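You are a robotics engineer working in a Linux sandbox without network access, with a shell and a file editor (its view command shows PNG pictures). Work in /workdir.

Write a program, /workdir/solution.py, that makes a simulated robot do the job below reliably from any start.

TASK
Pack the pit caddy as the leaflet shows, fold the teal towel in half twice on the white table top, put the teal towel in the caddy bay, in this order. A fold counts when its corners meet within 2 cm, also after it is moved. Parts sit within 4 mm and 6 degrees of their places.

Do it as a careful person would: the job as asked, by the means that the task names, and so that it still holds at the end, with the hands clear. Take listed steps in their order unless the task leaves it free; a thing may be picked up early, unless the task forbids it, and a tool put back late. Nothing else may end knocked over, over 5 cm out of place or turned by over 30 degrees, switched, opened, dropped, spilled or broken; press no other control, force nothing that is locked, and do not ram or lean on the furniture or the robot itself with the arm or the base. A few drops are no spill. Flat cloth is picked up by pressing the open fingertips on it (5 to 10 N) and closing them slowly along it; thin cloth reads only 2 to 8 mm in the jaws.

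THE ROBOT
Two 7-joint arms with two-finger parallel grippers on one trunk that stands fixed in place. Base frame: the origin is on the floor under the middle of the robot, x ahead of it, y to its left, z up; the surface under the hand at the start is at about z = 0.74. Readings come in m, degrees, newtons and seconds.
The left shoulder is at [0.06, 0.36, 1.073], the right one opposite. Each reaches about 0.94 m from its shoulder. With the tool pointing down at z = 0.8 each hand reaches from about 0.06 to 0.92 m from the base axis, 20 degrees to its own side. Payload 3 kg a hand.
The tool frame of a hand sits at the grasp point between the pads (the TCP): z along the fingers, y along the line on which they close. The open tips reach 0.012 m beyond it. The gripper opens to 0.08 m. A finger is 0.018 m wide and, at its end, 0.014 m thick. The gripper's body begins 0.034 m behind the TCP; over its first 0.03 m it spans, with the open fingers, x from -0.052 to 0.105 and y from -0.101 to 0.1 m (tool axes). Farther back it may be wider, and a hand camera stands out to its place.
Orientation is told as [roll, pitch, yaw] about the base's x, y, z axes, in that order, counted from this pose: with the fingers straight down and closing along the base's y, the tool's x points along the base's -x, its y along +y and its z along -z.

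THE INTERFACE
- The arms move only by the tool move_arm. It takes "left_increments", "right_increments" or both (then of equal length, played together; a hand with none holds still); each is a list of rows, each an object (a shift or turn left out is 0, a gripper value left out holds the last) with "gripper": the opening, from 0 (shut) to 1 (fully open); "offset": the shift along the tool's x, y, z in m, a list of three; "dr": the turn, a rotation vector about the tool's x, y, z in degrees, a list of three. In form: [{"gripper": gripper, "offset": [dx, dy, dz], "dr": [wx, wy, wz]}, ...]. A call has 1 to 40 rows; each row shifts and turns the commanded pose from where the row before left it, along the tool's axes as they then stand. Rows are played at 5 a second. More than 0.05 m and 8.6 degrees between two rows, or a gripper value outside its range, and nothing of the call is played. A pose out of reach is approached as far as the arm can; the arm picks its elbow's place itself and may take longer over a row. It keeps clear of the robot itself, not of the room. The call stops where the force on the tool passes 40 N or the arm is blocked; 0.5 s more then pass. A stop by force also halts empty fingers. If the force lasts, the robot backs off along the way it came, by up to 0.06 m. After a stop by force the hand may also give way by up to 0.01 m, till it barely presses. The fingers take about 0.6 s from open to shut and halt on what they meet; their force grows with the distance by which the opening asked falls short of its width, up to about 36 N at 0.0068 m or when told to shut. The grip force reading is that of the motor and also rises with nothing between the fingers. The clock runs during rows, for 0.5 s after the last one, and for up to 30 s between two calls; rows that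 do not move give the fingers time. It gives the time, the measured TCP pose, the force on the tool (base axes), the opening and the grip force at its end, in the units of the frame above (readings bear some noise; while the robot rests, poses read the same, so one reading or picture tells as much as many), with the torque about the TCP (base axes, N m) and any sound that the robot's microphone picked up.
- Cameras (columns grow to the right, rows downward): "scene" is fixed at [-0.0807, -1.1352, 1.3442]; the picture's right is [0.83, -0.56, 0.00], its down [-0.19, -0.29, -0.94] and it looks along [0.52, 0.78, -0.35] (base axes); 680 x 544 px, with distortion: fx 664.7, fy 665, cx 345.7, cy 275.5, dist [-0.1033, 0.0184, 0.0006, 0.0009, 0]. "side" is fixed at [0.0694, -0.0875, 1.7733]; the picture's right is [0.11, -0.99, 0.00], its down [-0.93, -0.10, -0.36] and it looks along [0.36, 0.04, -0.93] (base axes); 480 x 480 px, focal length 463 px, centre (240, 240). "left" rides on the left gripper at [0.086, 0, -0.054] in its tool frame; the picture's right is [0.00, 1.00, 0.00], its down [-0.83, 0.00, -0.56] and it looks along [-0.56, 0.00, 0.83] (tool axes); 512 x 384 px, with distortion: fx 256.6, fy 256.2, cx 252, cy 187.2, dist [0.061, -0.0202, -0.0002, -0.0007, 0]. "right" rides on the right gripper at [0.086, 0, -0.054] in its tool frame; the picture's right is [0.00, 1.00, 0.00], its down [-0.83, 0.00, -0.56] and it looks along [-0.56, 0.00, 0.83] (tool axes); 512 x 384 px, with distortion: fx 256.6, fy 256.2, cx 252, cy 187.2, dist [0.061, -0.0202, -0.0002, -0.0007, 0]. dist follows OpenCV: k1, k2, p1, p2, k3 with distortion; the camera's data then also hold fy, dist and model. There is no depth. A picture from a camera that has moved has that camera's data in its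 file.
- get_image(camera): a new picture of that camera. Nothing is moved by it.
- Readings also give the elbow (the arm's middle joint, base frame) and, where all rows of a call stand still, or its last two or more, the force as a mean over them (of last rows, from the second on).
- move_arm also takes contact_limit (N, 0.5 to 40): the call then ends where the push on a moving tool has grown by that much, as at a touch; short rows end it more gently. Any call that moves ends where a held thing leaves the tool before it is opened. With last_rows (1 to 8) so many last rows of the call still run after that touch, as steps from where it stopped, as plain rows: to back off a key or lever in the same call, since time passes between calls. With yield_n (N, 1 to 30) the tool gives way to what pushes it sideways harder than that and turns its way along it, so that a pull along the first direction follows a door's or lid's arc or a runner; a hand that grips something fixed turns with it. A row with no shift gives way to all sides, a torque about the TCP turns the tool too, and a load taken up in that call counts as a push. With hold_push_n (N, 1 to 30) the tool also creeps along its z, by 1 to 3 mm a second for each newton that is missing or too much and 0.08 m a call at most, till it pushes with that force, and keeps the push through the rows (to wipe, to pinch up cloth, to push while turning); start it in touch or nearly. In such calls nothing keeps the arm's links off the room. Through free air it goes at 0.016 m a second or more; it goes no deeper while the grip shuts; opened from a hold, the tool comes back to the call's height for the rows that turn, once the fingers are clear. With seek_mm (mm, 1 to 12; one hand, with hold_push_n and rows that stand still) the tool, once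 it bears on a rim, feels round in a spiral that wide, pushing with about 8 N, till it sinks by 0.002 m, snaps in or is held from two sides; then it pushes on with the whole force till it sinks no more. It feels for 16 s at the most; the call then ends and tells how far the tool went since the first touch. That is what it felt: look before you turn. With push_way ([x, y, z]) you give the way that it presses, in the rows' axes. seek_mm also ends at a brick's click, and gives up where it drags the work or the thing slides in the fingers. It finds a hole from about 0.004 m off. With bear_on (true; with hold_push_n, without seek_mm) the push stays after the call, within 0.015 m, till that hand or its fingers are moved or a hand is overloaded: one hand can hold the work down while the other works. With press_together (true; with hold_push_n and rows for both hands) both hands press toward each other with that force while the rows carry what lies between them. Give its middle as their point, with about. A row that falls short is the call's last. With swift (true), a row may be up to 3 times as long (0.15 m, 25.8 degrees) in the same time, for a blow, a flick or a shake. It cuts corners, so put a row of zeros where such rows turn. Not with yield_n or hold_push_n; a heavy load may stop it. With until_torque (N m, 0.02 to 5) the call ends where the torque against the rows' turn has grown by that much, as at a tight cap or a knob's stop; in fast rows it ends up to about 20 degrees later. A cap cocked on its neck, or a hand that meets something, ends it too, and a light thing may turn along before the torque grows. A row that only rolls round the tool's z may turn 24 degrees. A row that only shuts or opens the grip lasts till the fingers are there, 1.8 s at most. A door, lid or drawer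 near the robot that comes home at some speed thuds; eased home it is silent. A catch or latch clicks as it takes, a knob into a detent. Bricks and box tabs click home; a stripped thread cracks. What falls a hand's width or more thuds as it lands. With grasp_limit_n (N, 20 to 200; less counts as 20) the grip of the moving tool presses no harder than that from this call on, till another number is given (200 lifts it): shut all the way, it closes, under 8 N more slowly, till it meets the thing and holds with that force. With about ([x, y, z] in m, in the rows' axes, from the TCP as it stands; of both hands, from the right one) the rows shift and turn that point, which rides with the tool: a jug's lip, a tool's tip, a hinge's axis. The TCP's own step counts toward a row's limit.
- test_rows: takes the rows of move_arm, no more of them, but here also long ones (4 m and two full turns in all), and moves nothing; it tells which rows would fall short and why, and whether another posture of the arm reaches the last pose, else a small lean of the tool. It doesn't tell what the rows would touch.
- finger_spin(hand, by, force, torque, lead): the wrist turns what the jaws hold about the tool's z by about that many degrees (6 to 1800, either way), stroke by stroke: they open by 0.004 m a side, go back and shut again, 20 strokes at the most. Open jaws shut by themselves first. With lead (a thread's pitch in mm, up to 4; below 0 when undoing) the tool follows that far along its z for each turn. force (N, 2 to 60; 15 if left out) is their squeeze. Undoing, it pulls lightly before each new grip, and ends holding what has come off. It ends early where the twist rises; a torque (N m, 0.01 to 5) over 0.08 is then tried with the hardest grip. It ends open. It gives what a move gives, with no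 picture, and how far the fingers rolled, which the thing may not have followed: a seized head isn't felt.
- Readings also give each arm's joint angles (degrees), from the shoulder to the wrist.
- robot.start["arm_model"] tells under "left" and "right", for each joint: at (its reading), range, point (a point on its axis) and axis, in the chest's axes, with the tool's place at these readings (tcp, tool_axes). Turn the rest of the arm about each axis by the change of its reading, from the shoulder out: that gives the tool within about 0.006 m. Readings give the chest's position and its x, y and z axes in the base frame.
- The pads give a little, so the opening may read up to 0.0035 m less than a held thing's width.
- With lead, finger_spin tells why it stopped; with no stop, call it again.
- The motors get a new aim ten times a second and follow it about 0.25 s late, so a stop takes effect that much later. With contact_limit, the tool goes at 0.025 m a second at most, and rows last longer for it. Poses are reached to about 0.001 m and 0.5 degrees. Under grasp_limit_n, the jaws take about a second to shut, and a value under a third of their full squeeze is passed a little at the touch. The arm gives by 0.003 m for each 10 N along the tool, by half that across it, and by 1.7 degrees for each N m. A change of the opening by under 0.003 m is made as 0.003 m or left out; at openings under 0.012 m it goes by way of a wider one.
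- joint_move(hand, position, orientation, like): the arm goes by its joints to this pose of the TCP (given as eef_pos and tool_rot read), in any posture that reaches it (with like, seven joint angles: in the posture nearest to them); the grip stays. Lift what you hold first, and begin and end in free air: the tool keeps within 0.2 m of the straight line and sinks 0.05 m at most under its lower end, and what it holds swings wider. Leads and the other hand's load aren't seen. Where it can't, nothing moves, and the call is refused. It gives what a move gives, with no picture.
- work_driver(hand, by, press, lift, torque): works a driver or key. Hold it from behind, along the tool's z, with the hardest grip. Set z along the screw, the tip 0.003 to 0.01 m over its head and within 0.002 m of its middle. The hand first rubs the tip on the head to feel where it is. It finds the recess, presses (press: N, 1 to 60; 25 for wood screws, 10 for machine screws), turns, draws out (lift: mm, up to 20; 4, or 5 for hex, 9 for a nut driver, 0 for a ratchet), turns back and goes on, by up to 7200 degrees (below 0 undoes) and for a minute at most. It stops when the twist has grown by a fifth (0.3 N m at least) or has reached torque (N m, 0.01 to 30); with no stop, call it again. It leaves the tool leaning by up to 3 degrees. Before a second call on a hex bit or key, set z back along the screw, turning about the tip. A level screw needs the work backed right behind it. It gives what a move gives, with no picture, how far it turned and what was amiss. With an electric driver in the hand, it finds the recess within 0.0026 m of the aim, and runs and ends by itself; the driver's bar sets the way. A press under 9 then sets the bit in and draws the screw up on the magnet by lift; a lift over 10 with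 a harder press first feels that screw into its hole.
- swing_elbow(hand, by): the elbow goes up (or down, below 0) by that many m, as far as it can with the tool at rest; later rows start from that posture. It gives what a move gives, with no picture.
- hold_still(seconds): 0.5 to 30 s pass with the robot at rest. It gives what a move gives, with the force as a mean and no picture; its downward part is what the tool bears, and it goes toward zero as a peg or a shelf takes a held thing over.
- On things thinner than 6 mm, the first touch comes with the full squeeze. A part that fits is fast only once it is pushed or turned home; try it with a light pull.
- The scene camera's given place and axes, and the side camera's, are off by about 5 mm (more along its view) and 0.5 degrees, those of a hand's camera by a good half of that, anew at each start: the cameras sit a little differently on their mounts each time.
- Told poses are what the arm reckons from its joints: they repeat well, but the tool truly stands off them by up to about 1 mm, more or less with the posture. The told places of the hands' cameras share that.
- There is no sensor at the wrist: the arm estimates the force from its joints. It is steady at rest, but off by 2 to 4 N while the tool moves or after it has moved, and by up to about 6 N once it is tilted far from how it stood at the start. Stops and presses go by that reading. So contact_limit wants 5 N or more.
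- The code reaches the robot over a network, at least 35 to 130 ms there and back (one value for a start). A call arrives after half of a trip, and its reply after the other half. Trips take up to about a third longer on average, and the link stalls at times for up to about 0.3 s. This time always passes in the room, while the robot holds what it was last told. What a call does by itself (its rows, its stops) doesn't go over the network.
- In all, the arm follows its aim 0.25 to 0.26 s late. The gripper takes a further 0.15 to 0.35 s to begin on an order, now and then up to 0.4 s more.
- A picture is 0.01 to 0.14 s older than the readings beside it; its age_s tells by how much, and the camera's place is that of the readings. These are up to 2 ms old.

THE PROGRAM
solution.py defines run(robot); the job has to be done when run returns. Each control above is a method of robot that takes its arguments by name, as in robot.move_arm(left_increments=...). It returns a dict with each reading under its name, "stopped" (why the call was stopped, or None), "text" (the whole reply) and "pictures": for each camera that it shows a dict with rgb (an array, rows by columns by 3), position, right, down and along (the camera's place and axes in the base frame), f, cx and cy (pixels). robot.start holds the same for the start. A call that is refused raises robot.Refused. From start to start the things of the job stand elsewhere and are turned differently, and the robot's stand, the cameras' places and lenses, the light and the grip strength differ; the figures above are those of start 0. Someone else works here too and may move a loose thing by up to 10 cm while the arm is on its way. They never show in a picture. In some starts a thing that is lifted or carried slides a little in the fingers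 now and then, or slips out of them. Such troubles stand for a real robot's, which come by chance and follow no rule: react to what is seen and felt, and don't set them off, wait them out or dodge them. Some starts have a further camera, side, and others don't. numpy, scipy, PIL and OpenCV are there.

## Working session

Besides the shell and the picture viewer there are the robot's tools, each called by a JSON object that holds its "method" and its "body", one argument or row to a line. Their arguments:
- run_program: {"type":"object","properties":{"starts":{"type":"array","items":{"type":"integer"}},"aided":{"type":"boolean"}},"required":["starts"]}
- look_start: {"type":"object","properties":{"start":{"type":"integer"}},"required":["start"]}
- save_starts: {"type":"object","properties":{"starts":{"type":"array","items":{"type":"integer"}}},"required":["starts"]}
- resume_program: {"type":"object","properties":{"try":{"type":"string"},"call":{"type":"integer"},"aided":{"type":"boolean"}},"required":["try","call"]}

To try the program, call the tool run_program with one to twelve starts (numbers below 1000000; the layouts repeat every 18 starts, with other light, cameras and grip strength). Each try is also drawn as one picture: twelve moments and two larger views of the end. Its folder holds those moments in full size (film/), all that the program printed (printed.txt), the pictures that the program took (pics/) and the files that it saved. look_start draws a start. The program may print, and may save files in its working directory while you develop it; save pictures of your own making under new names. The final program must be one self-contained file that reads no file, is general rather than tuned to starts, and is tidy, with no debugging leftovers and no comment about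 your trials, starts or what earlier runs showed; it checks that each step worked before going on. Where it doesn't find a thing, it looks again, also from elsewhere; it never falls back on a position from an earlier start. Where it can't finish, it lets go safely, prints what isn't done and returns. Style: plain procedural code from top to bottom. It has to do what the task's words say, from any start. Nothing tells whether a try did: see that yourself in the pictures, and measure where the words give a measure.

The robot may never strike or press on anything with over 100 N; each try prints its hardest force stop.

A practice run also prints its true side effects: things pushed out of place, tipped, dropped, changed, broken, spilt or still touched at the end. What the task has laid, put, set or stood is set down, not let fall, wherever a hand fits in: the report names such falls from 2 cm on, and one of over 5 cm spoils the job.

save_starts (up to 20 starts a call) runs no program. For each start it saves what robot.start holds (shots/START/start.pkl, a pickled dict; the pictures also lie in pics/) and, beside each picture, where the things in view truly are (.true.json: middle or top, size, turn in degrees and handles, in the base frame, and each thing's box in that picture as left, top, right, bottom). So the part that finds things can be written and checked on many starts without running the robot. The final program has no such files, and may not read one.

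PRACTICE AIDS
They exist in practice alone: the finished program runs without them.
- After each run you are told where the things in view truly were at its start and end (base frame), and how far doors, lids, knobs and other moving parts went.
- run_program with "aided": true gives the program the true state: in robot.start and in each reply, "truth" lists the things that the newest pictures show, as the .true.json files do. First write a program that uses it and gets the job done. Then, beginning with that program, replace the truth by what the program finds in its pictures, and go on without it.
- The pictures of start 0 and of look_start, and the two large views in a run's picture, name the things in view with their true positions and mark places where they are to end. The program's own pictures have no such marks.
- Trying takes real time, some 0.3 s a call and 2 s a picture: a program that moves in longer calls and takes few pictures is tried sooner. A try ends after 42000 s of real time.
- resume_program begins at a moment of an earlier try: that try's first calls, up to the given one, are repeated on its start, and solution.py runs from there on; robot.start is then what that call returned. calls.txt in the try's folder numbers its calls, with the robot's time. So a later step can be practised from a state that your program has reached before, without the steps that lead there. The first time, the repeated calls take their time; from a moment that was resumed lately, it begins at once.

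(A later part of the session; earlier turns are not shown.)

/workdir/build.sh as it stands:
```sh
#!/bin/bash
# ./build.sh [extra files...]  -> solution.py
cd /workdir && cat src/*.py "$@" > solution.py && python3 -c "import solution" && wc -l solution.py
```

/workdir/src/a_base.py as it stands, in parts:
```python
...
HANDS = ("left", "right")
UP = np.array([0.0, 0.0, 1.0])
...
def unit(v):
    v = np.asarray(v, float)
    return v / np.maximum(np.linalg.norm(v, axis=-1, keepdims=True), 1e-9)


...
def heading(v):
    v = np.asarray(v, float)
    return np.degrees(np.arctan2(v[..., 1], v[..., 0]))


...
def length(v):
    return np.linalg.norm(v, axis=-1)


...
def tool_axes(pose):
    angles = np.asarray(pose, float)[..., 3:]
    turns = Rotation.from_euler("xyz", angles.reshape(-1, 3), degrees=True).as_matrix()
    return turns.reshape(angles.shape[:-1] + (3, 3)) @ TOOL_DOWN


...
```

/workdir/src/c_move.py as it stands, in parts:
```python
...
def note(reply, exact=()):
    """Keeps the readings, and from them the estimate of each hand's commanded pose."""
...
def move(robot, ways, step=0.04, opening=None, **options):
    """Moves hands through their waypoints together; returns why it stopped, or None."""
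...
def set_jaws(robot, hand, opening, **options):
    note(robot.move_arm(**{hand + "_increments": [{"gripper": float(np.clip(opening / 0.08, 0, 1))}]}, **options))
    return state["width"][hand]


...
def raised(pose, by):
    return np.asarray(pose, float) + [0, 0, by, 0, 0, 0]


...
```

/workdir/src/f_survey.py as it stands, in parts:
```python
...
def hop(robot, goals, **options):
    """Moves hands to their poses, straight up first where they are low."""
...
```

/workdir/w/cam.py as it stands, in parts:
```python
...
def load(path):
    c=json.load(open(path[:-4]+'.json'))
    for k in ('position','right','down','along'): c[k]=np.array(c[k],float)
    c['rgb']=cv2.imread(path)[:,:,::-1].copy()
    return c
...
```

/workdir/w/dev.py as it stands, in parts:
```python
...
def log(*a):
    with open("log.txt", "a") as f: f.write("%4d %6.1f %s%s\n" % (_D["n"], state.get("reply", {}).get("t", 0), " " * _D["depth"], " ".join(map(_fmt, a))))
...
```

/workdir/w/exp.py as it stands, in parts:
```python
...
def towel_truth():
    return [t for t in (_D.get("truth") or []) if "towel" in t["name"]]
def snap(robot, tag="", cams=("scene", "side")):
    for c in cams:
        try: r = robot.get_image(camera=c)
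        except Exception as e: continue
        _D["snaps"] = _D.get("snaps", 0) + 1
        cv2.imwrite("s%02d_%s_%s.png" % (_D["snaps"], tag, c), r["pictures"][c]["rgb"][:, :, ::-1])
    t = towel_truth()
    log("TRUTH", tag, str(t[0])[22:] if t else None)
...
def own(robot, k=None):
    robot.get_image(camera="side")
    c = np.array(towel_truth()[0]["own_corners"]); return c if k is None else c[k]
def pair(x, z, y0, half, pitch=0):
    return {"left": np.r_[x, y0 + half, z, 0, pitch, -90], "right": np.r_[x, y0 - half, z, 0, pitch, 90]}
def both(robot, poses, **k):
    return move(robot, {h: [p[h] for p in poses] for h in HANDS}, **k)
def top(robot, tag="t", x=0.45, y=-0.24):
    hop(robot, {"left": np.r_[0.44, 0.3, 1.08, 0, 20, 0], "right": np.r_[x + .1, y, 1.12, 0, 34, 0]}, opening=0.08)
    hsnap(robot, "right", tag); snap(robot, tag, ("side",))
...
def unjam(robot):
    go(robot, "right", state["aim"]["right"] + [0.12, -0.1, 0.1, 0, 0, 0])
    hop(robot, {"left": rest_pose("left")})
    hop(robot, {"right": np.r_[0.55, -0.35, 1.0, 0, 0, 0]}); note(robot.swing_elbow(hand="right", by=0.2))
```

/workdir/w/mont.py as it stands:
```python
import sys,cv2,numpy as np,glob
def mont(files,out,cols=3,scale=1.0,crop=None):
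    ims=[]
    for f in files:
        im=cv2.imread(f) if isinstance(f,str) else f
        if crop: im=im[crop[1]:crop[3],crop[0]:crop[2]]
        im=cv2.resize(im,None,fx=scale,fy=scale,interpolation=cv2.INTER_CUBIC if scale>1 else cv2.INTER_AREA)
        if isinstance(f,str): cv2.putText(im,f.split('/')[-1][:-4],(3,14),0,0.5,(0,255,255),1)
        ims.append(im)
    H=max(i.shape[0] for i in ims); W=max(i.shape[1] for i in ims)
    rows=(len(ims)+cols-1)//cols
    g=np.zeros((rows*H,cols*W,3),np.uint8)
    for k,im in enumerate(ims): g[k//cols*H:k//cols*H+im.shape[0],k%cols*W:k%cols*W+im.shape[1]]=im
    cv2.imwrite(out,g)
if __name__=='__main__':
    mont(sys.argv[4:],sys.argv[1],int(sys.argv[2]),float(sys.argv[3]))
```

```bash
cd /workdir && cat src/g_pack.py src/h_towel_see.py src/y_run.py
```

```text
# ---------------------------------------------------------------- packing the caddy

# Where a part is held, counted from its foot: standing, and when it has fallen over.
GRIP_HEIGHTS = {"wheel": (0.027, 0.015), "pack": (0.082, 0.072), "bottle": (0.0705, 0.044)}
# The hand's pitch for packing. A wheel is held aslant, so that the post passes beside the hand.
PACKING_PITCHES = {"wheel": (38,), "pack": (0, 20), "bottle": (0, 20)}
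SHIFTING_PITCHES, RIGHTING_PITCHES = (0, -20, 20), (50, -20, -33)
GRIP_FORCE, GRIP_ROOM, RELEASE_ROOM = 25, 0.018, 0.006


def grip_at(pose, part):
    """The part as seen from the tool frame at this pose, with its width between the fingers."""
    axes = tool_axes(pose).T @ part["axes"]
    width = {"wheel": 2 * WHEEL_RADIUS, "pack": PACK_SIZE[np.abs(axes[1]).argmax()],
             "bottle": 0.0176 if stands(part) else 0.028}[part["kind"]]
    return {"width": width, **part, "foot": (part["foot"] - pose[:3]) @ tool_axes(pose), "axes": axes}


def span_of(grip):
    """How wide the part is between the open fingers, which is more than its width if it lies askew."""
    points = part_cloud(grip)
    between = (np.abs(points[:, 0]) < 0.012) & (np.abs(points[:, 2]) < 0.011)
    return max(grip["width"], 2 * np.abs(points[between, 1]).max(initial=0) - 0.001)


def in_hand(hand, grip):
    pose = state["pose"][hand]
    return {**grip, "foot": pose[:3] + tool_axes(pose) @ grip["foot"], "axes": tool_axes(pose) @ grip["axes"]}


def holding_pose(hand, grip, goal):
    """The pose at which the held part is at the goal."""
    axes = goal["axes"] @ grip["axes"].T
    pose = pose_from(goal["foot"] - axes @ grip["foot"], axes)
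    pose[5] = wrist_yaw(hand, pose, pose[5])[0]
    return pose


def rating(hand, pose, opening, room, cloud):
    """How good a pose is for the hand, if it comes down on it with room to spare; None if it won't do."""
    load = effort({hand: np.array([pose, raised(pose, 0.12)])})
    if load >= 1:
        return None
    gap = room * 0.7
    for by in (0, 0.02, 0.05):
        gap = min(gap, clearance(raised(pose, by), opening + room, cloud) + by / 50)
        if gap < room / 5:
            return None
    return gap - 0.006 * load - 2e-5 * abs(pose[5]) - 1e-4 * abs(pose[4])


def near_to(part, cloud):
    return cloud[np.linalg.norm(cloud - part["foot"], axis=1) < 0.33]


def grasps_for(hand, part, pitches, cloud):
    """Poses in which a hand can take the part, the best first."""
    axis = part["axes"][:, 2]
    place = part["foot"] + axis * GRIP_HEIGHTS[part["kind"]][not stands(part)]
    place[2] = max(place[2], state["table"] + 0.018)
    first = heading(part["axes"][:, 0] if stands(part) else axis)
    any_yaw = pitches == SHIFTING_PITCHES or (stands(part) and part["kind"] != "pack")
    cloud, rated = near_to(part, cloud), []
    for yaw, pitch in lattice(first + np.arange(0, 360, 10 if any_yaw else 180), pitches):
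        pose = np.r_[place, 0, pitch, wrist_yaw(hand, place, yaw)[0]]
        grip = grip_at(pose, part)
        opening = span_of(grip)
        value = rating(hand, pose, opening, GRIP_ROOM, cloud) if opening + GRIP_ROOM < 0.08 else None
        if value is not None:
            rated.append((value - opening + grip["width"], pose))
    return [pose for _, pose in sorted(rated, key=lambda pair: -pair[0])]


def puts_for(hand, grip, goals, cloud):
    """The goals to which the hand can bring the held part, each with the hand's pose there, the best first."""
    rated = []
    for goal in goals:
        pose = holding_pose(hand, grip, goal)
        if abs(pose[3]) < 5 and abs(pose[4]) < 72:
            value = rating(hand, pose, grip["width"], RELEASE_ROOM, near_to(goal, cloud))
            if value is not None:
                rated.append((value - goal["cost"], goal, pose))
    return [(goal, pose) for _, goal, pose in sorted(rated, key=lambda entry: -entry[0])]


def carry_height(start, end, cloud):
    """A height at which the hand and its part pass over everything between two poses."""
    lowest = POST_TOP + 0.015 + max(start[2], end[2] if abs(start[4] - end[4]) > 5 else 0) - state["table"]
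    for height in np.arange(lowest, SAFE_HEIGHT, 0.03):
        if all(clearance(at_height(pose, height), 0.08, cloud) > 0.015 for pose in segment(start, end, 12)):
            return height
    return SAFE_HEIGHT


def plan_transfer(robot, hand, part, goals, pitches):
    """How a hand can bring the part to one of the goals: its grasp, that goal and the height between; or None."""
    cloud = obstacles([part])
    grasps, tests = grasps_for(hand, part, pitches, cloud), 0
    while grasps and goals and tests < 16:
        grasp = grasps[0]
        grasps = [other for other in grasps if np.abs(other - grasp).max() > 12]
        tests += 1
        if not in_reach(robot, {hand: [at_height(grasp, 0.2), grasp]}):
            continue
        for goal, put in puts_for(hand, grip_at(grasp, part), goals, cloud)[:7:2]:
            height = carry_height(grasp, put, cloud)
            above = at_height(grasp, height)
            tests += 1
            if in_reach(robot, {hand: [above, grasp, above, at_height(put, height), put]}):
                return grasp, goal, height
    return None


def nothing_moved(view):
    """Whether the loose parts that show in this view are still where they were found."""
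    for part in state["parts"]:
        distance = np.linalg.norm(middle_of(part) - view["at"])
        nearer = [part_cloud(other) for other in state["parts"]
                  if np.linalg.norm(middle_of(other) - view["at"]) < distance - 1e-6]
        if distance < 0.35 and part_likeness([covered(view, nearer + packed_clouds())], part,
                                             in_view=0.12, unseen=1.0) < 0.25:
            return False
    return True


def holds(hand, grip):
    return abs(state["width"][hand] + 0.001 - grip["width"]) < 0.004


def let_go(robot, hand, height):
    """Opens the fingers a little and draws the hand straight up to this height."""
    set_jaws(robot, hand, state["width"][hand] + RELEASE_ROOM + 0.001)
    go(robot, hand, raised(state["aim"][hand], 0.025), step=0.01)
    go(robot, hand, at_height(state["aim"][hand], height))


def pick_up(robot, hand, part, grasp, height):
    """Takes the part and lifts it; returns how it sits in the hand, or None."""
    grip = grip_at(grasp, part)
    if hop(robot, {hand: at_height(grasp, max(height, 0.2))}, opening=span_of(grip) + GRIP_ROOM):
        return None
    for over in (0.04, 0.0):
        view = look(robot, hand)
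        part, share = refit([view], part)
        if share < 0.4 or part_likeness([view], part) < 0.35 or (over and not nothing_moved(view)):
            return None
        grasp = holding_pose(hand, grip, part)
        trust_readings(hand)
        if go(robot, hand, raised(grasp, over), **({"step": 0.02} if over else {"contact_limit": 8})):
            return None
    width = set_jaws(robot, hand, 0, grasp_limit_n=GRIP_FORCE) + 0.001
    if not grip["width"] - 0.004 < width < span_of(grip) + 0.004:
        let_go(robot, hand, height)
        return None
    grip = grip_at(state["pose"][hand], {**part, "width": width})
    grip["foot"][1] = 0.0
    seen, share = refit([look(robot, hand)], in_hand(hand, grip), (0.002, 0.0002, 0, 0, 0, 0), turn(grasp[5]))
    if share > 0.5:
        grip = grip_at(state["pose"][hand], seen)
    if go(robot, hand, raised(grasp, 0.03), step=0.015) is None:
        go(robot, hand, at_height(grasp, height))
    return grip


def check_grip(view, hand, grip):
    """How the part sits in the hand now that it may have slid; None if it is gone."""
    if not holds(hand, grip):
        return None
    frame = turn(state["pose"][hand][5])
    seen, share = refit([view], in_hand(hand, grip), (0.0003, 0, 0.004, 0, 0, 0), frame, (12, 6, 3, 2))
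    turned, better = refit([view], seen, (0.004, 0, 0.004, 0, 8, 0), frame, (16, 10, 6, 3, 2))
    if better > max(share + 0.15, 0.5):
        seen, share = turned, better
    return grip_at(state["pose"][hand], seen) if share > 0.4 else grip


def carry(robot, hand, grip, goal, height):
    """Brings the held part over the goal; False if it is lost or the arm doesn't get there."""
    for _ in range(3):
        if not holds(hand, grip):
            return False
        if go(robot, hand, at_height(state["aim"][hand], height),
              at_height(holding_pose(hand, grip, goal), height)) is None:
            return True
    return False


def set_down(robot, hand, grip, goal, height):
    """Carries the held part to a free place on the table and leaves it there."""
    if not carry(robot, hand, grip, goal, height) and holds(hand, grip):
        raise Unfinished("the arm is held up with a part in its hand")
    grip = check_grip(look(robot, hand), hand, grip)
    if grip is not None:
        put = holding_pose(hand, grip, goal)
        go(robot, hand, raised(put, 0.02), step=0.02)
        go(robot, hand, raised(put, -0.004), contact_limit=6)
        let_go(robot, hand, height)


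def seat_goal(seat, spin, lift):
    """The part in its seat, turned about its axis and released a little over its rest."""
    part = seated(seat)
    return {**part, "foot": part["foot"] + UP * lift, "axes": turn(spin) @ part["axes"],
            "spin": spin, "lift": lift, "cost": 0.3 * lift}


def insert(robot, grip, seat, goal, height):
    """Lowers the left hand's part into its seat. Returns whether it went in, and the grip if it is still held."""
    clear = seat["rim"] - seat["rest"] - goal["lift"]
    for nudge in ((0, 0), (0, 0), (1, 0), (-1, 0), (0, 1), (0, -1)):
        if not carry(robot, "left", grip, goal, height):
            break
        for close in (False, True):
            view = look(robot, "left")
            grip = check_grip(view, "left", grip)
            if grip is None:
                return False, None
            if not follow_caddy(covered(view, [part_cloud(in_hand("left", grip))]), search=not close) and not close:
                return False, grip
            goal = seat_goal(seat, goal["spin"], goal["lift"])
            put = holding_pose("left", grip, goal) + np.r_[0.0015 * np.array(nudge), 0, 0, 0, 0]
            trust_readings("left")
            if np.linalg.norm(put[:2] - state["aim"]["left"][:2]) > 0.004:
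                go(robot, "left", np.r_[put[:2], state["aim"]["left"][2], put[3:]])
            go(robot, "left", raised(put, clear + (0.004 if close else 0.012)), step=0.02)
        for push in (6, 10):
            go(robot, "left", raised(put, 0 if goal["lift"] else -0.002), contact_limit=push)
            if state["pose"]["left"][2] < put[2] + 0.003 and holds("left", grip):
                return True, grip
    return False, grip if holds("left", grip) else None


def free_places(part, count=6):
    """Points on the bare table, near the caddy and far from other things, where there is room for the part."""
    cells = table_cells(0.03)
    cells = cells[cells[:, 2] == state["table"]]
    round_about = cells[:, None] + np.vstack([arc(0.07, 0, count=8), np.zeros(3)])
    white = np.nan_to_num([sample(layer(view, "white"), project(view, round_about)) for view in state["views"]])
    cells = cells[white.max(axis=0).min(axis=1) > 0.5]
    room = cKDTree(obstacles([part])[:, :2]).query(cells[:, :2])[0]
    merit = np.minimum(room, 0.13) - 0.15 * np.linalg.norm(cells - in_caddy([0.03, -0.25]), axis=1)
    merit[room < (0.045 if stands(part) else 0.065)] = -np.inf
    places = []
    while len(places) < count and np.isfinite(merit).any():
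        places.append(cells[merit.argmax()])
        merit[np.linalg.norm(cells - places[-1], axis=1) < 0.05] = -np.inf
    return places


def transfer(robot, part, goals, pitches):
    """Has one of the hands bring the part to one of the goals on the table; False if neither can."""
    for hand in HANDS:
        if goals and grasps_for(hand, part, pitches, obstacles([part])):
            hop(robot, {OTHER[hand]: rest_pose(OTHER[hand])})
            plan = plan_transfer(robot, hand, part, goals, pitches)
            if plan:
                grip = pick_up(robot, hand, part, plan[0], plan[2])
                if grip is not None:
                    set_down(robot, hand, grip, *plan[1:])
                return True
    return False


def shift(robot, part):
    """Stands the part where it can be taken for packing, or lays it where it can be stood up."""
    kind, cloud, places = part["kind"], obstacles([part]), free_places(part)

    def goals_for(axes, height):
        return [{**resting_at(part, place, turn(yaw) @ axes, height), "cost": 0.0005 * rank}
                for rank, place in enumerate(places) for yaw in range(0, 360, 30)]

    standing = goals_for(np.eye(3), HEIGHTS[kind] / 2)
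    if kind == "pack":
        standing = [goal for goal in standing if grasps_for("left", goal, PACKING_PITCHES[kind], cloud)]
    else:
        standing = [goal for first in range(0, len(standing), 12) for goal in standing[first:first + 12]
                    * bool(grasps_for("left", standing[first], PACKING_PITCHES[kind], cloud))]
    if stands(part):
        elsewhere = [goal for goal in standing if kind == "pack" or np.linalg.norm(goal["foot"] - part["foot"]) > 0.02]
        return transfer(robot, part, elsewhere, SHIFTING_PITCHES)
    if transfer(robot, part, standing, RIGHTING_PITCHES):
        return True
    level = CADDY_FLOOR * (np.abs(caddy_spots(middle_of(part))) < CADDY_HALF).all()
    lying = [goal for goal in goals_for(part["axes"], middle_of(part)[2] - state["table"] - level)
             if any(puts_for("left", grip_at(grasp, goal), standing[:24], cloud)
                    for grasp in grasps_for("left", goal, RIGHTING_PITCHES, cloud))]
    return transfer(robot, part, lying, SHIFTING_PITCHES)


def make_room(robot, parts):
    """Shifts one of these parts, which can't be packed from where they are, or else a part next to one."""
    def distance(other):
        return min(np.linalg.norm(other["foot"] - part["foot"]) for part in parts)

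    for part in sorted(state["parts"], key=distance):
        if distance(part) < 0.17 and shift(robot, part):
            return


def fill_seat(robot, seat):
    """One attempt at bringing a fitting part into the seat."""
    survey(robot)
    hop(robot, {"right": rest_pose("right")})
    kind = seat["kind"]
    fitting = [part for part in state["parts"] if (part["kind"], part["colour"]) == (kind, seat["colour"])]
    goals = [seat_goal(seat, spin, lift) for spin in range(0, 360, 180 if kind == "pack" else 10)
             for lift in ((0.0, 0.004, 0.008, 0.012) if kind == "wheel" else (0.0,))]
    for part in sorted(filter(stands, fitting), key=lambda part: np.linalg.norm(part["foot"][:2] - state["caddy"][:2])):
        plan = plan_transfer(robot, "left", part, goals, PACKING_PITCHES[kind])
        if plan:
            break
    else:
        if fitting:
            make_room(robot, fitting)
        return
    grasp, goal, height = plan
    grip = pick_up(robot, "left", part, grasp, height)
    if grip is None:
        return
    went_in, grip = insert(robot, grip, seat, goal, height)
    if went_in:
        let_go(robot, "left", 0.18)
        view = look(robot, "left")
        follow_caddy(covered(view, [part_cloud(seated(seat))]), search=False)
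        seen, _ = refit([view], seated(seat), (0.002, 0.002, 0.002, 0, 0, 2))
        seat["filled"] = part_likeness([view], seen, above=0.01 if kind == "wheel" else 0.05) > 0.4
    elif grip is not None:
        set_down(robot, "left", grip, part, height)


def pack_caddy(robot):
    for seat in state["seats"]:
        for _ in range(10):
            fill_seat(robot, seat)
            if seat["filled"]:
                break
        else:
            raise Unfinished(f"a {seat['colour']} {seat['kind']} could not be packed")


# ---------------------------------------------------------------- seeing the towel

TOWEL_LONG, TOWEL_SHORT = 0.385, 0.272
OUTLINE_GAP = 0.002


def plan_view(views, name, low, high, gap, height=0.002):
    """A layer as seen from above on a level: one map for each view, NaN where it doesn't show."""
    xs, ys = np.arange(low[0], high[0], gap), np.arange(low[1], high[1], gap)
    cells = lattice(xs, ys, [state["table"] + height])
    return np.array([sample(layer(view, name), project(view, cells)).reshape(len(xs), len(ys)) for view in views])


def towel_outline(views, low, high, gap=0.001, height=0.002):
    """The outline of the teal patch that the views agree on, counterclockwise; or None."""
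    teal = np.nan_to_num(np.fmin.reduce(plan_view(views, "teal", low, high, gap, height)))
    patches, _ = cv2.findContours(np.uint8(cv2.GaussianBlur(teal, (0, 0), 0.8) > 0.45), cv2.RETR_EXTERNAL,
                                  cv2.CHAIN_APPROX_NONE)
    patch = max(patches, key=cv2.contourArea, default=None)
    if patch is None or cv2.contourArea(patch) * gap ** 2 < 0.001:
        return None
    line = ndimage.gaussian_filter1d(patch[:, 0, ::-1] * gap + np.asarray(low)[:2], 1.5, axis=0, mode="wrap")
    line = line[::int(np.sign(area_of(line)))]
    along = np.r_[0, np.cumsum(length(np.diff(line, axis=0)))]
    return np.c_[tuple(np.interp(np.arange(0, along[-1], OUTLINE_GAP), along, line[:, k]) for k in (0, 1))]


def area_of(outline):
    return np.sum(outline[:, 0] * np.roll(outline[:, 1], -1) - outline[:, 1] * np.roll(outline[:, 0], -1)) / 2


def left_of(way):
    return np.asarray(way)[..., ::-1] * [-1, 1]


def straight_run(points):
    """The line along which these points set out: a point on it, its way, and how far they keep to it."""
    for count in range(8, min(len(points), 30), 2):
        middle = points[2:count].mean(axis=0)
        way = unit((points[2:count] - middle).T @ np.arange(count - 2))
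        if count > 8 and np.abs((points[2:count] - middle) @ left_of(way)).max() > 0.0015:
            break
        run = middle, way, count * OUTLINE_GAP
    return run


def corners_of(outline):
    """The outline's pointed places, each with a score for how much it looks like a corner of the towel."""
    ahead, behind = np.roll(outline, -8, axis=0) - outline, outline - np.roll(outline, 8, axis=0)
    bend = wrap(heading(ahead) - heading(behind))
    corners = []
    for index in np.flatnonzero((bend > 45) & (bend == ndimage.maximum_filter1d(bend, 17, mode="wrap"))):
        onward = np.roll(outline, -index, axis=0)
        (a, way_a, run_a), (b, way_b, run_b) = straight_run(onward), straight_run(np.roll(onward[::-1], 1, axis=0))
        angle = (heading(way_b) - heading(way_a)) % 360
        tip = outline[index]
        bluntness = 0.01
        if 20 < angle < 150:
            meeting = a + way_a * np.linalg.solve(np.c_[way_a, -way_b], b - a)[0]
            bluntness = length(outline - meeting).min()
            tip = meeting if bluntness < 0.005 else tip
        score = (np.exp(-((angle - 90) / 16) ** 2) * ramp(bluntness, 0.007, 0.003)
                 * (0.4 + 0.3 * ramp(run_a, 0.016, 0.05) + 0.3 * ramp(run_b, 0.016, 0.05)))
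        corners.append({"tip": tip, "inward": direction(heading(way_a) + angle / 2), "angle": angle,
                        "score": score, "index": index})
    return corners


def edge_between(outline, first, second):
    """How straight the outline runs from one corner to the other, from 0 to 1."""
    stretch = np.roll(outline, -first["index"], axis=0)[:(second["index"] - first["index"]) % len(outline)]
    off = (stretch - first["tip"]) @ left_of(unit(second["tip"] - first["tip"]))
    return ramp(np.abs(off).max(), 0.035, 0.012)


def rectangle_of(outline):
    """The four corners of the outline's straight sides, counterclockwise from a long side; and its worst stray."""
    corners = cv2.boxPoints(cv2.minAreaRect(np.float32(outline))).astype(float)
    corners = corners[::int(np.sign(area_of(corners)))]
    if length(corners[1] - corners[0]) < length(corners[2] - corners[1]):
        corners = np.roll(corners, 1, axis=0)
    for _ in range(3):
        normals = left_of(unit(np.roll(corners, -1, axis=0) - corners))
        off = dot(outline[:, None] - corners, normals)
        side = off.argmin(axis=1)
        lines = [cv2.fitLine(np.float32(outline[side == k] * 1000), cv2.DIST_HUBER, 0, 0.01, 0.01).ravel()
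                 for k in range(4) if np.sum(side == k) > 5]
        if len(lines) < 4:
            break
        corners = np.array([a[2:] + a[:2] * np.linalg.lstsq(np.c_[a[:2], -b[:2]], b[2:] - a[2:], rcond=None)[0][0]
                            for a, b in zip(np.roll(lines, 1, axis=0), lines)], float) / 1000
    missing = length(outline[:, None] - corners).min(axis=0).max()
    return corners, max(np.abs(off.min(axis=1)).max(), missing * 0.7)


def work_area():
    """The low and high corner of the part of the table where the towel is looked for."""
    x, y = state["walls"] - ROOM
    return np.array([x - 0.30, y - 0.95]), np.array([x + 0.48, y + 0.2])


def chart_table(views):
    """Notes the other heap of cloth, and for each spot of the table how much room it has round it."""
    low, high = work_area()
    cells = lattice(np.arange(low[0], high[0], 0.01), np.arange(low[1], high[1], 0.01), [state["table"]])
    state["heaps"] = {"shirt": heap_cloud(views, "yellow", cells[cells[:, 1] < state["caddy"][1] - 0.25], 0.14)}
    bare = np.maximum(*[np.nan_to_num(plan_view(views, name, low, high, 0.01)).max(axis=0) for name in ("white", "teal")])
    bare = ndimage.binary_closing(bare > 0.4, iterations=2)
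    to_things = cKDTree(obstacles()[:, :2]).query(cells[:, :2])[0].reshape(bare.shape)
    state["room"] = np.minimum(ndimage.distance_transform_edt(bare) * 0.02, to_things)


def room_at(spots):
    return np.nan_to_num(sample(state["room"].T, (spots[..., :2] - work_area()[0]) / 0.01))


def see_towel(robot):
    """Looks over the table with both hands and returns the towel's outline."""
    x, y = state["walls"] - ROOM
    views = []
    for ahead, aside, pitch in ((0.52, -0.38, 20), (0.48, -0.42, 5), (0.45, -0.25, 30)):
        hop(robot, {hand: np.array([ahead, y + aside + 0.15 * SIDE[hand], state["table"] + 0.36, 0, pitch, 0])
                    for hand in HANDS}, opening=0.08)
        for hand in HANDS:
            note(robot.swing_elbow(hand=hand, by=0.2))
        views += [look(robot, hand) for hand in HANDS]
        outline = towel_outline(views[-2:], *work_area())
        if outline is not None:
            chart_table(views)
            return outline
    raise Unfinished("the towel was not found")


def run(robot):
    state.update(aim={}, pose={}, width={}, mount={}, table=0.74, seats=make_seats(), parts=[], heaps={})
    note(robot.start)
    try:
        first_looks(robot)
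        pack_caddy(robot)
    except Unfinished as trouble:
        print("Not done:", trouble)
    hop(robot, {hand: rest_pose(hand) for hand in HANDS}, opening=0.08)
```

```bash
cd /workdir && cat w/dev.py w/exp.py w/e1.py w/lib.py w/show.sh w/t5.py; ls runs/021_start0 runs/009_start0 runs/023_start0
```

```text
# ---------------- DEV instrumentation (not part of the final program)
import pickle as _pk, time as _tm, traceback as _tb, sys as _sys
np.set_printoptions(suppress=True, precision=4, linewidth=250)
_D = {"n": 0, "depth": 0, "looks": 0}
def _fmt(x):
    if isinstance(x, dict):
        if "foot" in x: return "<%s %s %s z%s y%.0f%s>" % (x["colour"], x["kind"], (x["foot"]*1000).round(1), np.degrees(x["axes"][:2,2]).round(1), heading(x["axes"][:,0]), " s%.2f" % x["score"] if "score" in x else "")
        if "raw" in x: return "view%s" % x.get("id", "")
        if "spot" in x: return "seat(%s %s %.3f)" % (x["colour"], x["kind"], x["rest"])
        return "{" + ",".join("%s:%s" % (k, _fmt(v)) for k, v in x.items()) + "}"
    if isinstance(x, np.ndarray): return str(x.round(4)) if x.size < 13 else "arr%s" % (x.shape,)
    if isinstance(x, (list, tuple)): return "[" + ", ".join(map(_fmt, x[:12])) + "]"
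    if isinstance(x, (float, np.floating)): return "%.4g" % x
    if hasattr(x, "move_arm"): return ""
    return str(x)
def log(*a):
    with open("log.txt", "a") as f: f.write("%4d %6.1f %s%s\n" % (_D["n"], state.get("reply", {}).get("t", 0), " " * _D["depth"], " ".join(map(_fmt, a))))
def _wrap(name, args=True, pre=False, extra=None):
    f = globals().get(name)
    if f is None: return
    def g(*a, **k):
        if pre: log(">", name, *(a if args else ()))
        _D["depth"] += 1; t = _tm.process_time()
        try: r = f(*a, **k)
        finally: _D["depth"] -= 1
        log(name, *(a if args and not pre else ()), "->", r, *(extra() if extra else ()), "cpu%.1f" % (_tm.process_time() - t) if _tm.process_time() - t > 1 else "")
        return r
    globals()[name] = g
_look = look
def look(robot, hand):
    v = _look(robot, hand); _D["looks"] += 1; v["id"] = "%d%s" % (_D["n"], hand[0])
    p = _D["pic"]
    with open("looks.pkl", "ab") as f:
        _pk.dump(dict(n=_D["n"], hand=hand, by=_sys._getframe(1).f_code.co_name, pic={k: x for k, x in p.items() if k != "rgb"}, png=cv2.imencode(".png", p["rgb"])[1], pose=v["pose"], width=state["width"][hand], mount=state["mount"].get(hand), truth=_D.get("truth"),
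                      state={k: x for k, x in state.items() if k not in ("views", "reply", "heaps")}), f)
    return v
class _Robot:
    def __init__(s, r): s.r = r; s.start = r.start; s.Refused = r.Refused
    def __getattr__(s, name):
        f = getattr(s.r, name)
        def g(**k):
            _D["n"] += 1
            try: r = f(**k)
            except s.Refused as e: log("REFUSED", name, str(e)[:200]); raise
            if "truth" in r: _D["truth"] = r["truth"]
            if name == "get_image": _D["pic"] = r["pictures"][k["camera"]]
            elif name == "swing_elbow": log("SWING", k, r["left_elbow"], r["right_elbow"])
            elif name == "test_rows":
                if "fall short" in r["text"]: log("short:", r["text"][:130].replace("\n", " "))
            else:
                snd = [l for l in r["text"].splitlines() if "sound" in l.lower() or "heard" in l.lower()]
                extra = [l for l in r["text"].splitlines() if "out of reach" in l or (l.split(":")[0] not in r and not l.startswith(("chest", "left_", "right_", "t:")))]
                if extra and not r.get("stopped"): log("TEXT", " | ".join(extra)[:400])
                if r.get("stopped") or snd or "contact_limit" in k or "hold_push_n" in k:
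                    log("STOP" if r.get("stopped") else "move", str(r.get("stopped")).replace("the force on the tool changed by as much as was asked","touch").split(";")[0][:90], snd, *[(h[0], np.array(r[h + "_eef_pos"]), np.array(r[h + "_force"]), r[h + "_gripper_width"]) for h in HANDS if h + "_increments" in k])
            return r
        return g
for _n in ("find_caddy", "find_leaflet", "find_mount", "nothing_moved", "in_reach"): _wrap(_n, args=False)
for _n in ("refit_caddy",): _wrap(_n)
for _n in ("check_grip", "set_jaws"): _wrap(_n)
_wrap("plan_transfer", args=False)
for _n in ("fill_seat", "pick_up", "insert", "shift", "set_down"): _wrap(_n, pre=True)
_wrap("survey", extra=lambda: (len(state["views"]), state["parts"]))
_pl = part_likeness
def part_likeness(views, part, *a, **k):
    r = _pl(views, part, *a, **k)
    if _sys._getframe(1).f_code.co_name in ("pick_up", "fill_seat") or (_sys._getframe(1).f_code.co_name == "nothing_moved" and r < 0.5): log("likeness", views, part, r)
    return r
_run = run
def run(robot):
    try: _run(_Robot(robot))
    except Exception: log(_tb.format_exc()); print(_tb.format_exc()[-600:])
    log("END", [s["filled"] for s in state["seats"]]); _pk.dump({k: x for k, x in state.items() if k not in ("views", "reply")}, open("state.pkl", "wb"))
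    print("calls", _D["n"], "looks", _D["looks"], "filled", sum(s["filled"] for s in state["seats"]))


# ---------------- experiment harness: resume from a packed state
def _packed_state(robot):
    import glob as _g
    best = None
    for f in sorted(_g.glob("/workdir/ckpt/*.pkl")):
        s = _pk.load(open(f, "rb"))
        if s["_id"] == CKPT: best = s
    state.update(best); state["aim"] = {}
    note(robot.start)
    _D["truth"] = robot.start.get("truth")
def towel_truth():
    return [t for t in (_D.get("truth") or []) if "towel" in t["name"]]
def snap(robot, tag="", cams=("scene", "side")):
    for c in cams:
        try: r = robot.get_image(camera=c)
        except Exception as e: continue
        _D["snaps"] = _D.get("snaps", 0) + 1
        cv2.imwrite("s%02d_%s_%s.png" % (_D["snaps"], tag, c), r["pictures"][c]["rgb"][:, :, ::-1])
    t = towel_truth()
    log("TRUTH", tag, str(t[0])[22:] if t else None)
def run(robot):
    r = _Robot(robot)
    try:
        _packed_state(r); experiment(r)
    except Exception: log(_tb.format_exc()); print(_tb.format_exc()[-600:])
    _pk.dump({k: x for k, x in state.items() if k not in ("views", "reply")}, open("state.pkl", "wb"))
def tpinch(robot, hand, xy, yaw, opening=0.04, pitch=0, push=7, n=8):
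    pose = np.array([xy[0], xy[1], 0.74 + 0.012, 0, pitch, yaw], float)
    hop(robot, {hand: raised(pose, 0.12)}, opening=opening)
    go(robot, hand, raised(pose, 0.012), step=0.03)
    rows = [{}] * 3 + [{"gripper": opening / 0.08 * (1 - (k + 1) / n)} for k in range(n)] + [{}] * 2
    r = robot.move_arm(**{hand + "_increments": rows}, hold_push_n=push, push_way=(tool_axes(pose).T @ -UP).tolist(), grasp_limit_n=200)
    note(r, exact=(hand,))
def hsnap(robot, hand, tag):
    v = look(robot, hand); _D["snaps"] = _D.get("snaps", 0) + 1
    cv2.imwrite("s%02d_%s_%s.png" % (_D["snaps"], tag, hand), v["raw"][:, :, ::-1]); return v
def own(robot, k=None):
    robot.get_image(camera="side")
    c = np.array(towel_truth()[0]["own_corners"]); return c if k is None else c[k]
def pair(x, z, y0, half, pitch=0):
    return {"left": np.r_[x, y0 + half, z, 0, pitch, -90], "right": np.r_[x, y0 - half, z, 0, pitch, 90]}
def both(robot, poses, **k):
    return move(robot, {h: [p[h] for p in poses] for h in HANDS}, **k)
def top(robot, tag="t", x=0.45, y=-0.24):
    hop(robot, {"left": np.r_[0.44, 0.3, 1.08, 0, 20, 0], "right": np.r_[x + .1, y, 1.12, 0, 34, 0]}, opening=0.08)
    hsnap(robot, "right", tag); snap(robot, tag, ("side",))
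def stretch(robot, x, z, y0, h0, hmax=0.24):
    both(robot, [pair(x, z, y0, h0)], step=0.03)
    both(robot, [pair(x, z, y0, hmax)], step=0.005, contact_limit=5)
    return (state["pose"]["left"][1] - state["pose"]["right"][1]) / 2
def edge_pinch(robot, hand, c, other, inside, along=0.018, inward=0.02, w=0.05, **k):
    e = unit((other - c)[:2]); n = np.array([-e[1], e[0]]); n *= np.sign(n @ (inside - c)[:2])
    xy = c[:2] + along * e + inward * n
    tpinch(robot, hand, xy, wrist_yaw(hand, xy, heading(e))[0], w, n=10, **k)
def home(robot):
    for h in HANDS:
        hop(robot, {h: np.r_[0.5, 0.1 if h == "left" else -0.4, 1.05, 0, 0, -30 * SIDE[h]]})
        note(robot.swing_elbow(hand=h, by=0.2))
def lean(p, deg):
    """fingers lean toward +x by deg"""
    return {h: pose_from(q[:3], turn(0, -deg) @ tool_axes(q)) for h, q in p.items()}
def pinch2(robot, hand, xy, inward, w, roll=0, push=7, n=10, pitch=0, flip=0):
    """inward: unit vector from the edge into the cloth; roll>0 lowers the outer finger"""
    yaw = wrist_yaw(hand, xy, heading(inward) - 90 + flip)[0]
    pose = np.array([xy[0], xy[1], 0.752, 0, pitch, yaw], float)
    ax = np.cross(np.r_[inward, 0], UP)
    pose = pose_from(pose[:3], Rotation.from_rotvec(ax * roll, degrees=True).as_matrix() @ tool_axes(pose)); pose[5] = yaw
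    hop(robot, {hand: raised(pose, 0.05)}, opening=w)
    go(robot, hand, raised(pose, 0.008), step=0.02)
    rows = [{}] * 4 + [{"gripper": w / 0.08 * (1 - (k + 1) / n)} for k in range(n)] + [{}] * 2
    note(robot.move_arm(**{hand + "_increments": rows}, hold_push_n=push, push_way=(tool_axes(pose).T @ -UP).tolist(), grasp_limit_n=200), exact=(hand,))
    return pose
def unjam(robot):
    go(robot, "right", state["aim"]["right"] + [0.12, -0.1, 0.1, 0, 0, 0])
    hop(robot, {"left": rest_pose("left")})
    hop(robot, {"right": np.r_[0.55, -0.35, 1.0, 0, 0, 0]}); note(robot.swing_elbow(hand="right", by=0.2))
CKPT = 0
def experiment(robot):
    unjam(robot)
    for k, (w, inside, roll, spot) in enumerate([(0.04, 0.03, 0, 0.02), (0.05, 0.02, 3, 0.14), (0.03, 0.024, 0, 0.24), (0.04, 0.016, 4, 0.02), (0.05, 0.034, 0, 0.14), (0.03, 0.012, 5, 0.24)]):
        c = own(robot); e = unit((c[2] - c[3])[:2]); n = np.array([-e[1], e[0]])
        xy = c[3][:2] + e * spot + n * inside
        pose = pinch2(robot, "right", xy, n, w, roll); hsnap(robot, "right", "p%d" % k)
        go(robot, "right", raised(pose, 0.04), step=0.02); log("variant", k, state["width"]["right"])
        hsnap(robot, "right", "u%d" % k)
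        out = pose + np.r_[-n * (inside + 0.004), 0.005, 0, 0, 0]
        go(robot, "right", pose + np.r_[-n * inside * .3, 0.005, 0, 0, 0], step=0.02); set_jaws(robot, "right", 0.016)
        go(robot, "right", out + np.r_[-n * 0.02, 0, 0, 0, 0], step=0.008); go(robot, "right", raised(out, 0.05))
        hsnap(robot, "right", "r%d" % k); log(own(robot)[2:].ravel())
import pickle,glob,sys,os,json
sys.path.insert(0,'/workdir/w')
from mont import mont
from truth import truth
for _f in sorted(glob.glob('/workdir/src/*.py')): exec(compile(open(_f).read(),_f,'exec'))
def snaps(d):
    out=[]
    for f in sorted(glob.glob(d+'/snap_*.pkl')):
        s=pickle.load(open(f,'rb')); s['pic']['rgb']=cv2.imdecode(s['png'],1); s['file']=f; out.append(s)
    return out
def views_of(S):
    mounts={}
    for s in S:
        if s['hand'] not in mounts:
            mounts[s['hand']]=find_mount(make_view(s['pic']),s['pose'])[0]
        v=make_view(s['pic'],mounts[s['hand']]); v['pose']=s['pose']; v['hidden']=finger_mask(v,s['pose'],s['width']); s['view']=v
    return mounts
def plane(v,o,a,b,na,nb,res,gamma=1):
    P=np.array(o)+np.arange(nb)[:,None,None]*res*np.array(b)+np.arange(na)[None,:,None]*res*np.array(a)
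    uv=project(v,P).astype(np.float32); im=cv2.remap(v['rgb'],uv[...,0],uv[...,1],cv2.INTER_CUBIC)[:,:,::-1]
    return np.uint8(255*np.clip(im*0.7,0,1)**gamma).copy()
def as_part(t):
    kind='wheel' if 'wheel' in t['name'] else 'pack' if 'pack' in t['name'] else 'bottle' if 'bottle' in t['name'] else None
    if kind is None: return None
    return dict(kind=kind,colour={'wheel':'dark','pack':'blue'}.get(kind,t['name'].split()[0]),foot=np.r_[t['centre'][:2],t['foot_top_z'][0]],axes=turn(t['yaw']),yaw=t['yaw'],tilt=t['tilt'])
def draw(v,edges,scale=2):
    im=cv2.resize(np.uint8(255*np.clip(v['rgb'][:,:,::-1]*.7,0,1)**.7),None,fx=scale,fy=scale,interpolation=cv2.INTER_CUBIC)
    for e in edges:
        for q in e[0]: cv2.circle(im,tuple(np.round((q+.5)*scale-.5).astype(int)),1,(0,255,255),-1)
    return im
def looks(d,views=True):
    out=[]; f=open(d+'/looks.pkl','rb')
    while True:
        try: s=pickle.load(f)
        except EOFError: break
        if views:
            s['pic']['rgb']=cv2.imdecode(s['png'],1); v=make_view(s['pic'],s['mount']); v['pose']=s['pose']; v['hidden']=finger_mask(v,s['pose'],s['width']); s['view']=v
        out.append(s)
    return out
np.set_printoptions(suppress=True,precision=4,linewidth=200)
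#!/bin/bash
# show.sh [cols] [scale] [glob]: log + montage of the newest run
d=$(ls -d /workdir/runs/* | tail -1); cd $d; echo $d; cut -c1-${W:-420} log.txt | tail -${N:-40}
python3 /workdir/w/mont.py /workdir/w/a.png ${1:-3} ${2:-0.8} ${3:-s??_*.png}
exec(open('/workdir/w/lib.py').read())
def show_outline(views,o,tr=None,pad=.06,res=.001,extra=()):
    lo=o.min(0)-pad; hi=o.max(0)+pad
    im=plane(views[0],[hi[0],hi[1],.742],[0,-1,0],[-1,0,0],int((hi[1]-lo[1])/res),int((hi[0]-lo[0])/res),res,.7)
    px=lambda p:(int((hi[1]-p[1])/res),int((hi[0]-p[0])/res))
    for p in o[::2]: cv2.circle(im,px(p),0,(0,255,255),-1)
    for c in corners_of(o):
        cv2.line(im,px(c['tip']),px(c['tip']+.03*c['inward']),(0,0,255),1); cv2.putText(im,'%.2f'%c['score'],px(c['tip']-.02*c['inward']+[0,.015]),0,.45,(0,0,200),1)
    if tr:
        for p in tr[0]['own_corners']: cv2.circle(im,px(p),3,(255,0,255),1)
    for p in extra: cv2.drawMarker(im,px(p),(255,0,0),cv2.MARKER_CROSS,8)
    return im
if __name__=='__main__':
    ims=[]
    for d,ks in (('010',[0,2]),('010',[3,4]),('014',[0]),('017',[0]),('022',[-1])):
        L=looks(glob.glob('runs/%s_*'%d)[0]); S=[L[k] for k in ks]; state.update(S[0]['state'])
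        vs=[s['view'] for s in S]
        o=towel_outline(vs,*work_area()); tr=[t for t in S[-1]['truth'] if 'towel' in t['name']]
        print(area_of(o),[(round(c['angle']),round(c['score'],2)) for c in corners_of(o)])
        ims.append(show_outline(vs,o,tr))
    mont(ims,'w/a.png',5,1)
runs/009_start0:
calls.txt
film.png
log.txt
looks.pkl
printed.txt
solution.py
state.pkl

runs/021_start0:
calls.txt
film.png
log.txt
looks.pkl
printed.txt
s01_s_scene.png
s02_l_right.png
s03_l_scene.png
s04_t_right.png
s05_t_side.png
solution.py
state.pkl

runs/023_start0:
calls.txt
film.png
log.txt
looks.pkl
printed.txt
s01_p0_right.png
s02_u0_right.png
s03_r0_right.png
s04_p1_right.png
s05_u1_right.png
s06_r1_right.png
s07_p2_right.png
s08_u2_right.png
s09_r2_right.png
s10_p3_right.png
s11_u3_right.png
s12_r3_right.png
s13_p4_right.png
s14_u4_right.png
s15_r4_right.png
s16_p5_right.png
s17_u5_right.png
s18_r5_right.png
solution.py
state.pkl
```

```bash
cd /workdir && python3 w/mont.py w/a.png 3 0.9 runs/021_start0/s0[1345]*.png start0/pics/000_side.png start0/pics/000_scene.png && cat shots/0/pics/000_side.true.json | python3 -c "
import json,sys
d=json.load(sys.stdin)
for t in (d if isinstance(d,list) else d.get('things',d)):
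    if 'towel' in str(t)[:60] or 'caddy' in str(t)[:60]: print(t)
"
```

```text
{'name': 'teal towel', 'centre': [0.697, -0.257, 0.759], 'corners': [[0.599, -0.251, 0.768], [0.67, -0.337, 0.766], [0.801, -0.264, 0.751], [0.756, -0.135, 0.741]], 'top_z': 0.805, 'own_corners': [[0.663, -0.213, 0.744], [0.61, -0.301, 0.741], [0.785, -0.3, 0.741], [0.756, -0.135, 0.741]], 'lies_open': 0.24, 'box': [286, 121, 366, 198]}
{'name': 'caddy bay', 'top': [0.408, 0.18, 0.744], 'size': [0.244, 0.18], 'yaw': -90.0}
{'name': 'pit caddy', 'centre': [0.46, 0.18, 0.799], 'size': [0.256, 0.296, 0.118], 'yaw': -90.0, 'tilt': 0, 'foot_top_z': [0.74, 0.858], 'box': [77, 169, 207, 299]}
```

View /workdir/w/a.png

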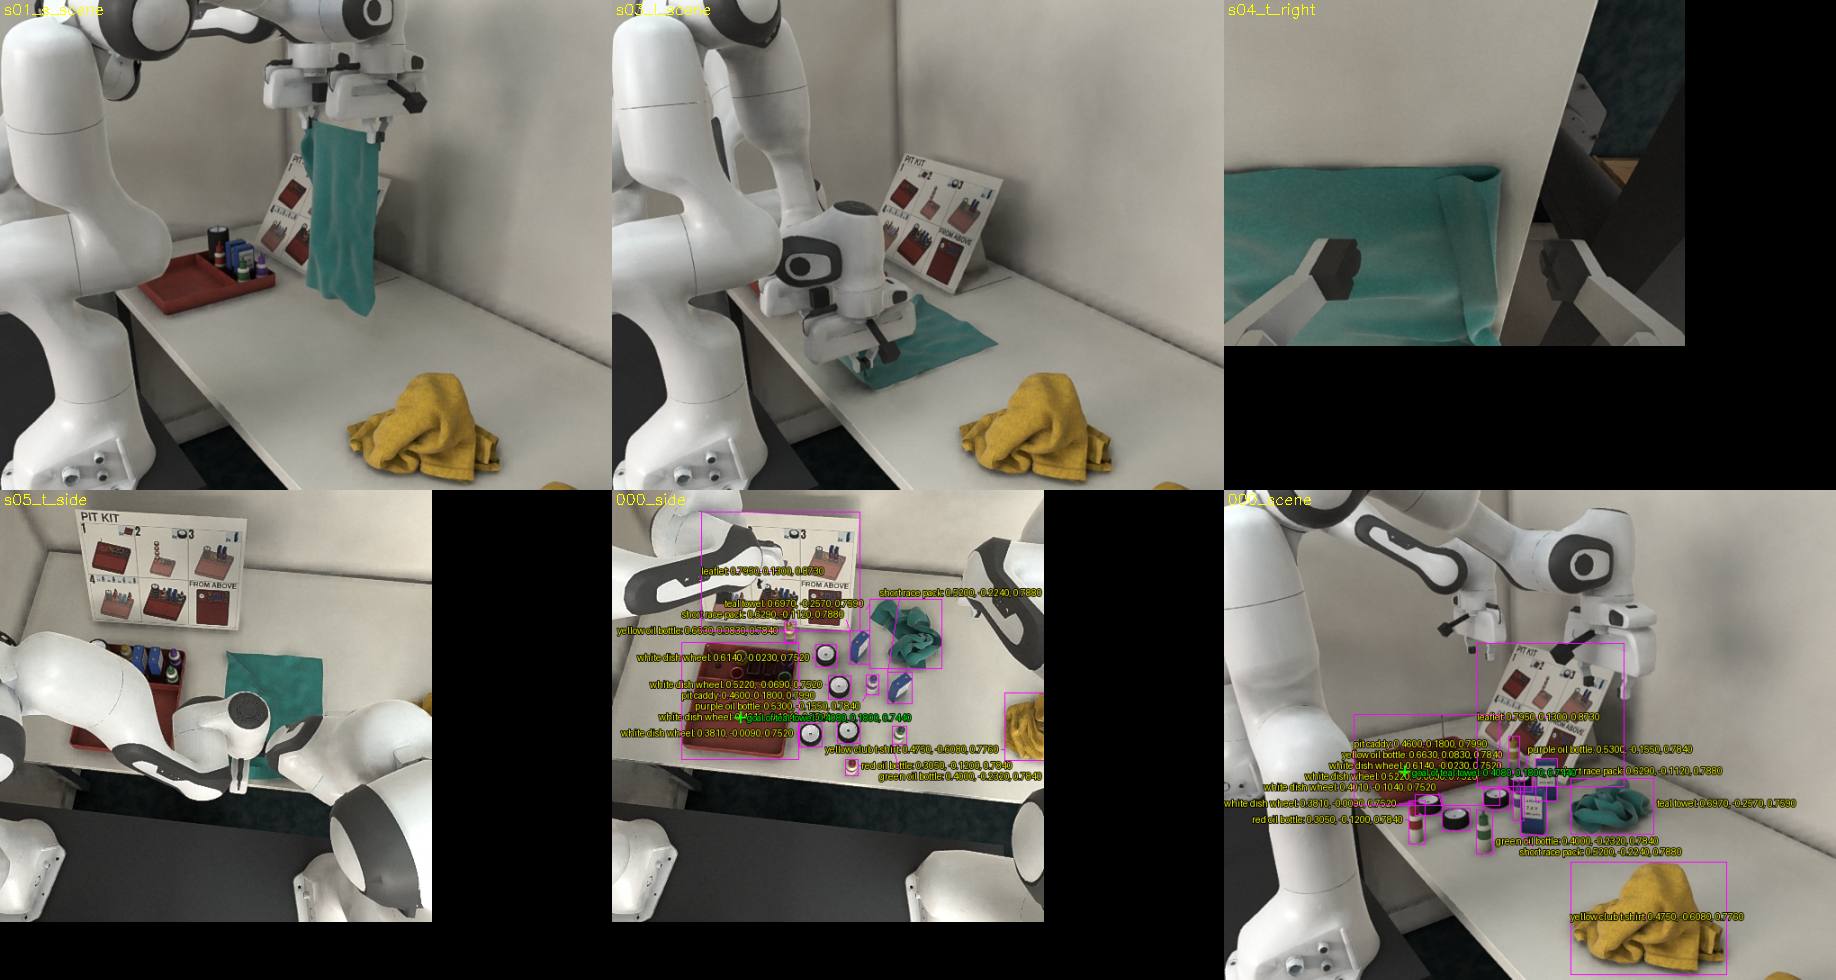

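```bash
cd /workdir && cat >> w/exp.py <<'EOF'
def nip_rows(w, slide=0.0, n=10):
    return [{}] * 4 + [{"gripper": w / 0.08 * (1 - (k + 1) / n), "offset": [0, slide / n, 0]} for k in range(n)] + [{}] * 2
def nip_both(robot, poses, w=0.04, push=7):
    hop(robot, {h: raised(p, 0.10) for h, p in poses.items()}, opening=w)
    for h in poses: note(robot.swing_elbow(hand=h, by=0.2))
    move(robot, {h: [raised(p, 0.010)] for h, p in poses.items()}, step=0.03)
    for h, p in poses.items():
        note(robot.move_arm(**{h + "_increments": nip_rows(w)}, hold_push_n=push, push_way=(tool_axes(p).T @ -UP).tolist(), grasp_limit_n=200), exact=(h,))
def report(robot, tag):
    snap(robot, tag, ("side",)); c = np.array(towel_truth()[0]["own_corners"])
    log("DIST", tag, np.array([length(c[i] - c[j]) for i, j in ((0, 1), (1, 2), (2, 3), (3, 0), (0, 2), (1, 3))]))
EOF
cat > w/e1.py <<'EOF'
CKPT = 0
def experiment(robot):
    unjam(robot)
    c = own(robot); log(c.ravel())
    e = unit((c[2] - c[3])[:2]); n = np.array([-e[1], e[0]]); n *= np.sign(n @ (c[0] - c[3])[:2])
    far = sorted([c[2][:2], c[3][:2]], key=lambda p: -p[1]) if c[2][0] > c[0][0] else sorted([c[0][:2], c[1][:2]], key=lambda p: -p[1])
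    a = unit(far[0] - far[1]); n = np.array([-a[1], a[0]])
    pl, pr = far[0] - a * 0.016 + n * 0.1925, far[1] + a * 0.016 + n * 0.1925
    yaw = heading(a) - 90
    nip_both(robot, {"left": np.r_[pl, 0.752, 0, 0, yaw - 90], "right": np.r_[pr, 0.752, 0, 0, yaw + 90]})
    snap(robot, "nip", ("scene",))
    y0 = (pl[1] + pr[1]) / 2; half = length(pl - pr) / 2; x = (pl[0] + pr[0]) / 2
    both(robot, [pair(x, 0.85, y0, half)], step=0.02); snap(robot, "half", ("scene",))
    both(robot, [pair(x - 0.04, 0.96, y0, half)], step=0.02); snap(robot, "up", ("scene",)); report(robot, "up")
    both(robot, [pair(x - 0.04, 0.928, y0, half), pair(x + 0.06, 0.873, y0, half), pair(x + 0.18, 0.760, y0, half)], step=0.015)
    snap(robot, "laid", ("scene",))
    for h in HANDS: set_jaws(robot, h, 0.02)
    both(robot, [pair(x + 0.18, 0.9, y0, half)])
    top(robot, "t", x=0.45, y=y0); report(robot, "end"); snap(robot, "end", ("scene",))
EOF
./build.sh w/dev.py w/exp.py w/e1.py
```

```text
1601 solution.py
```

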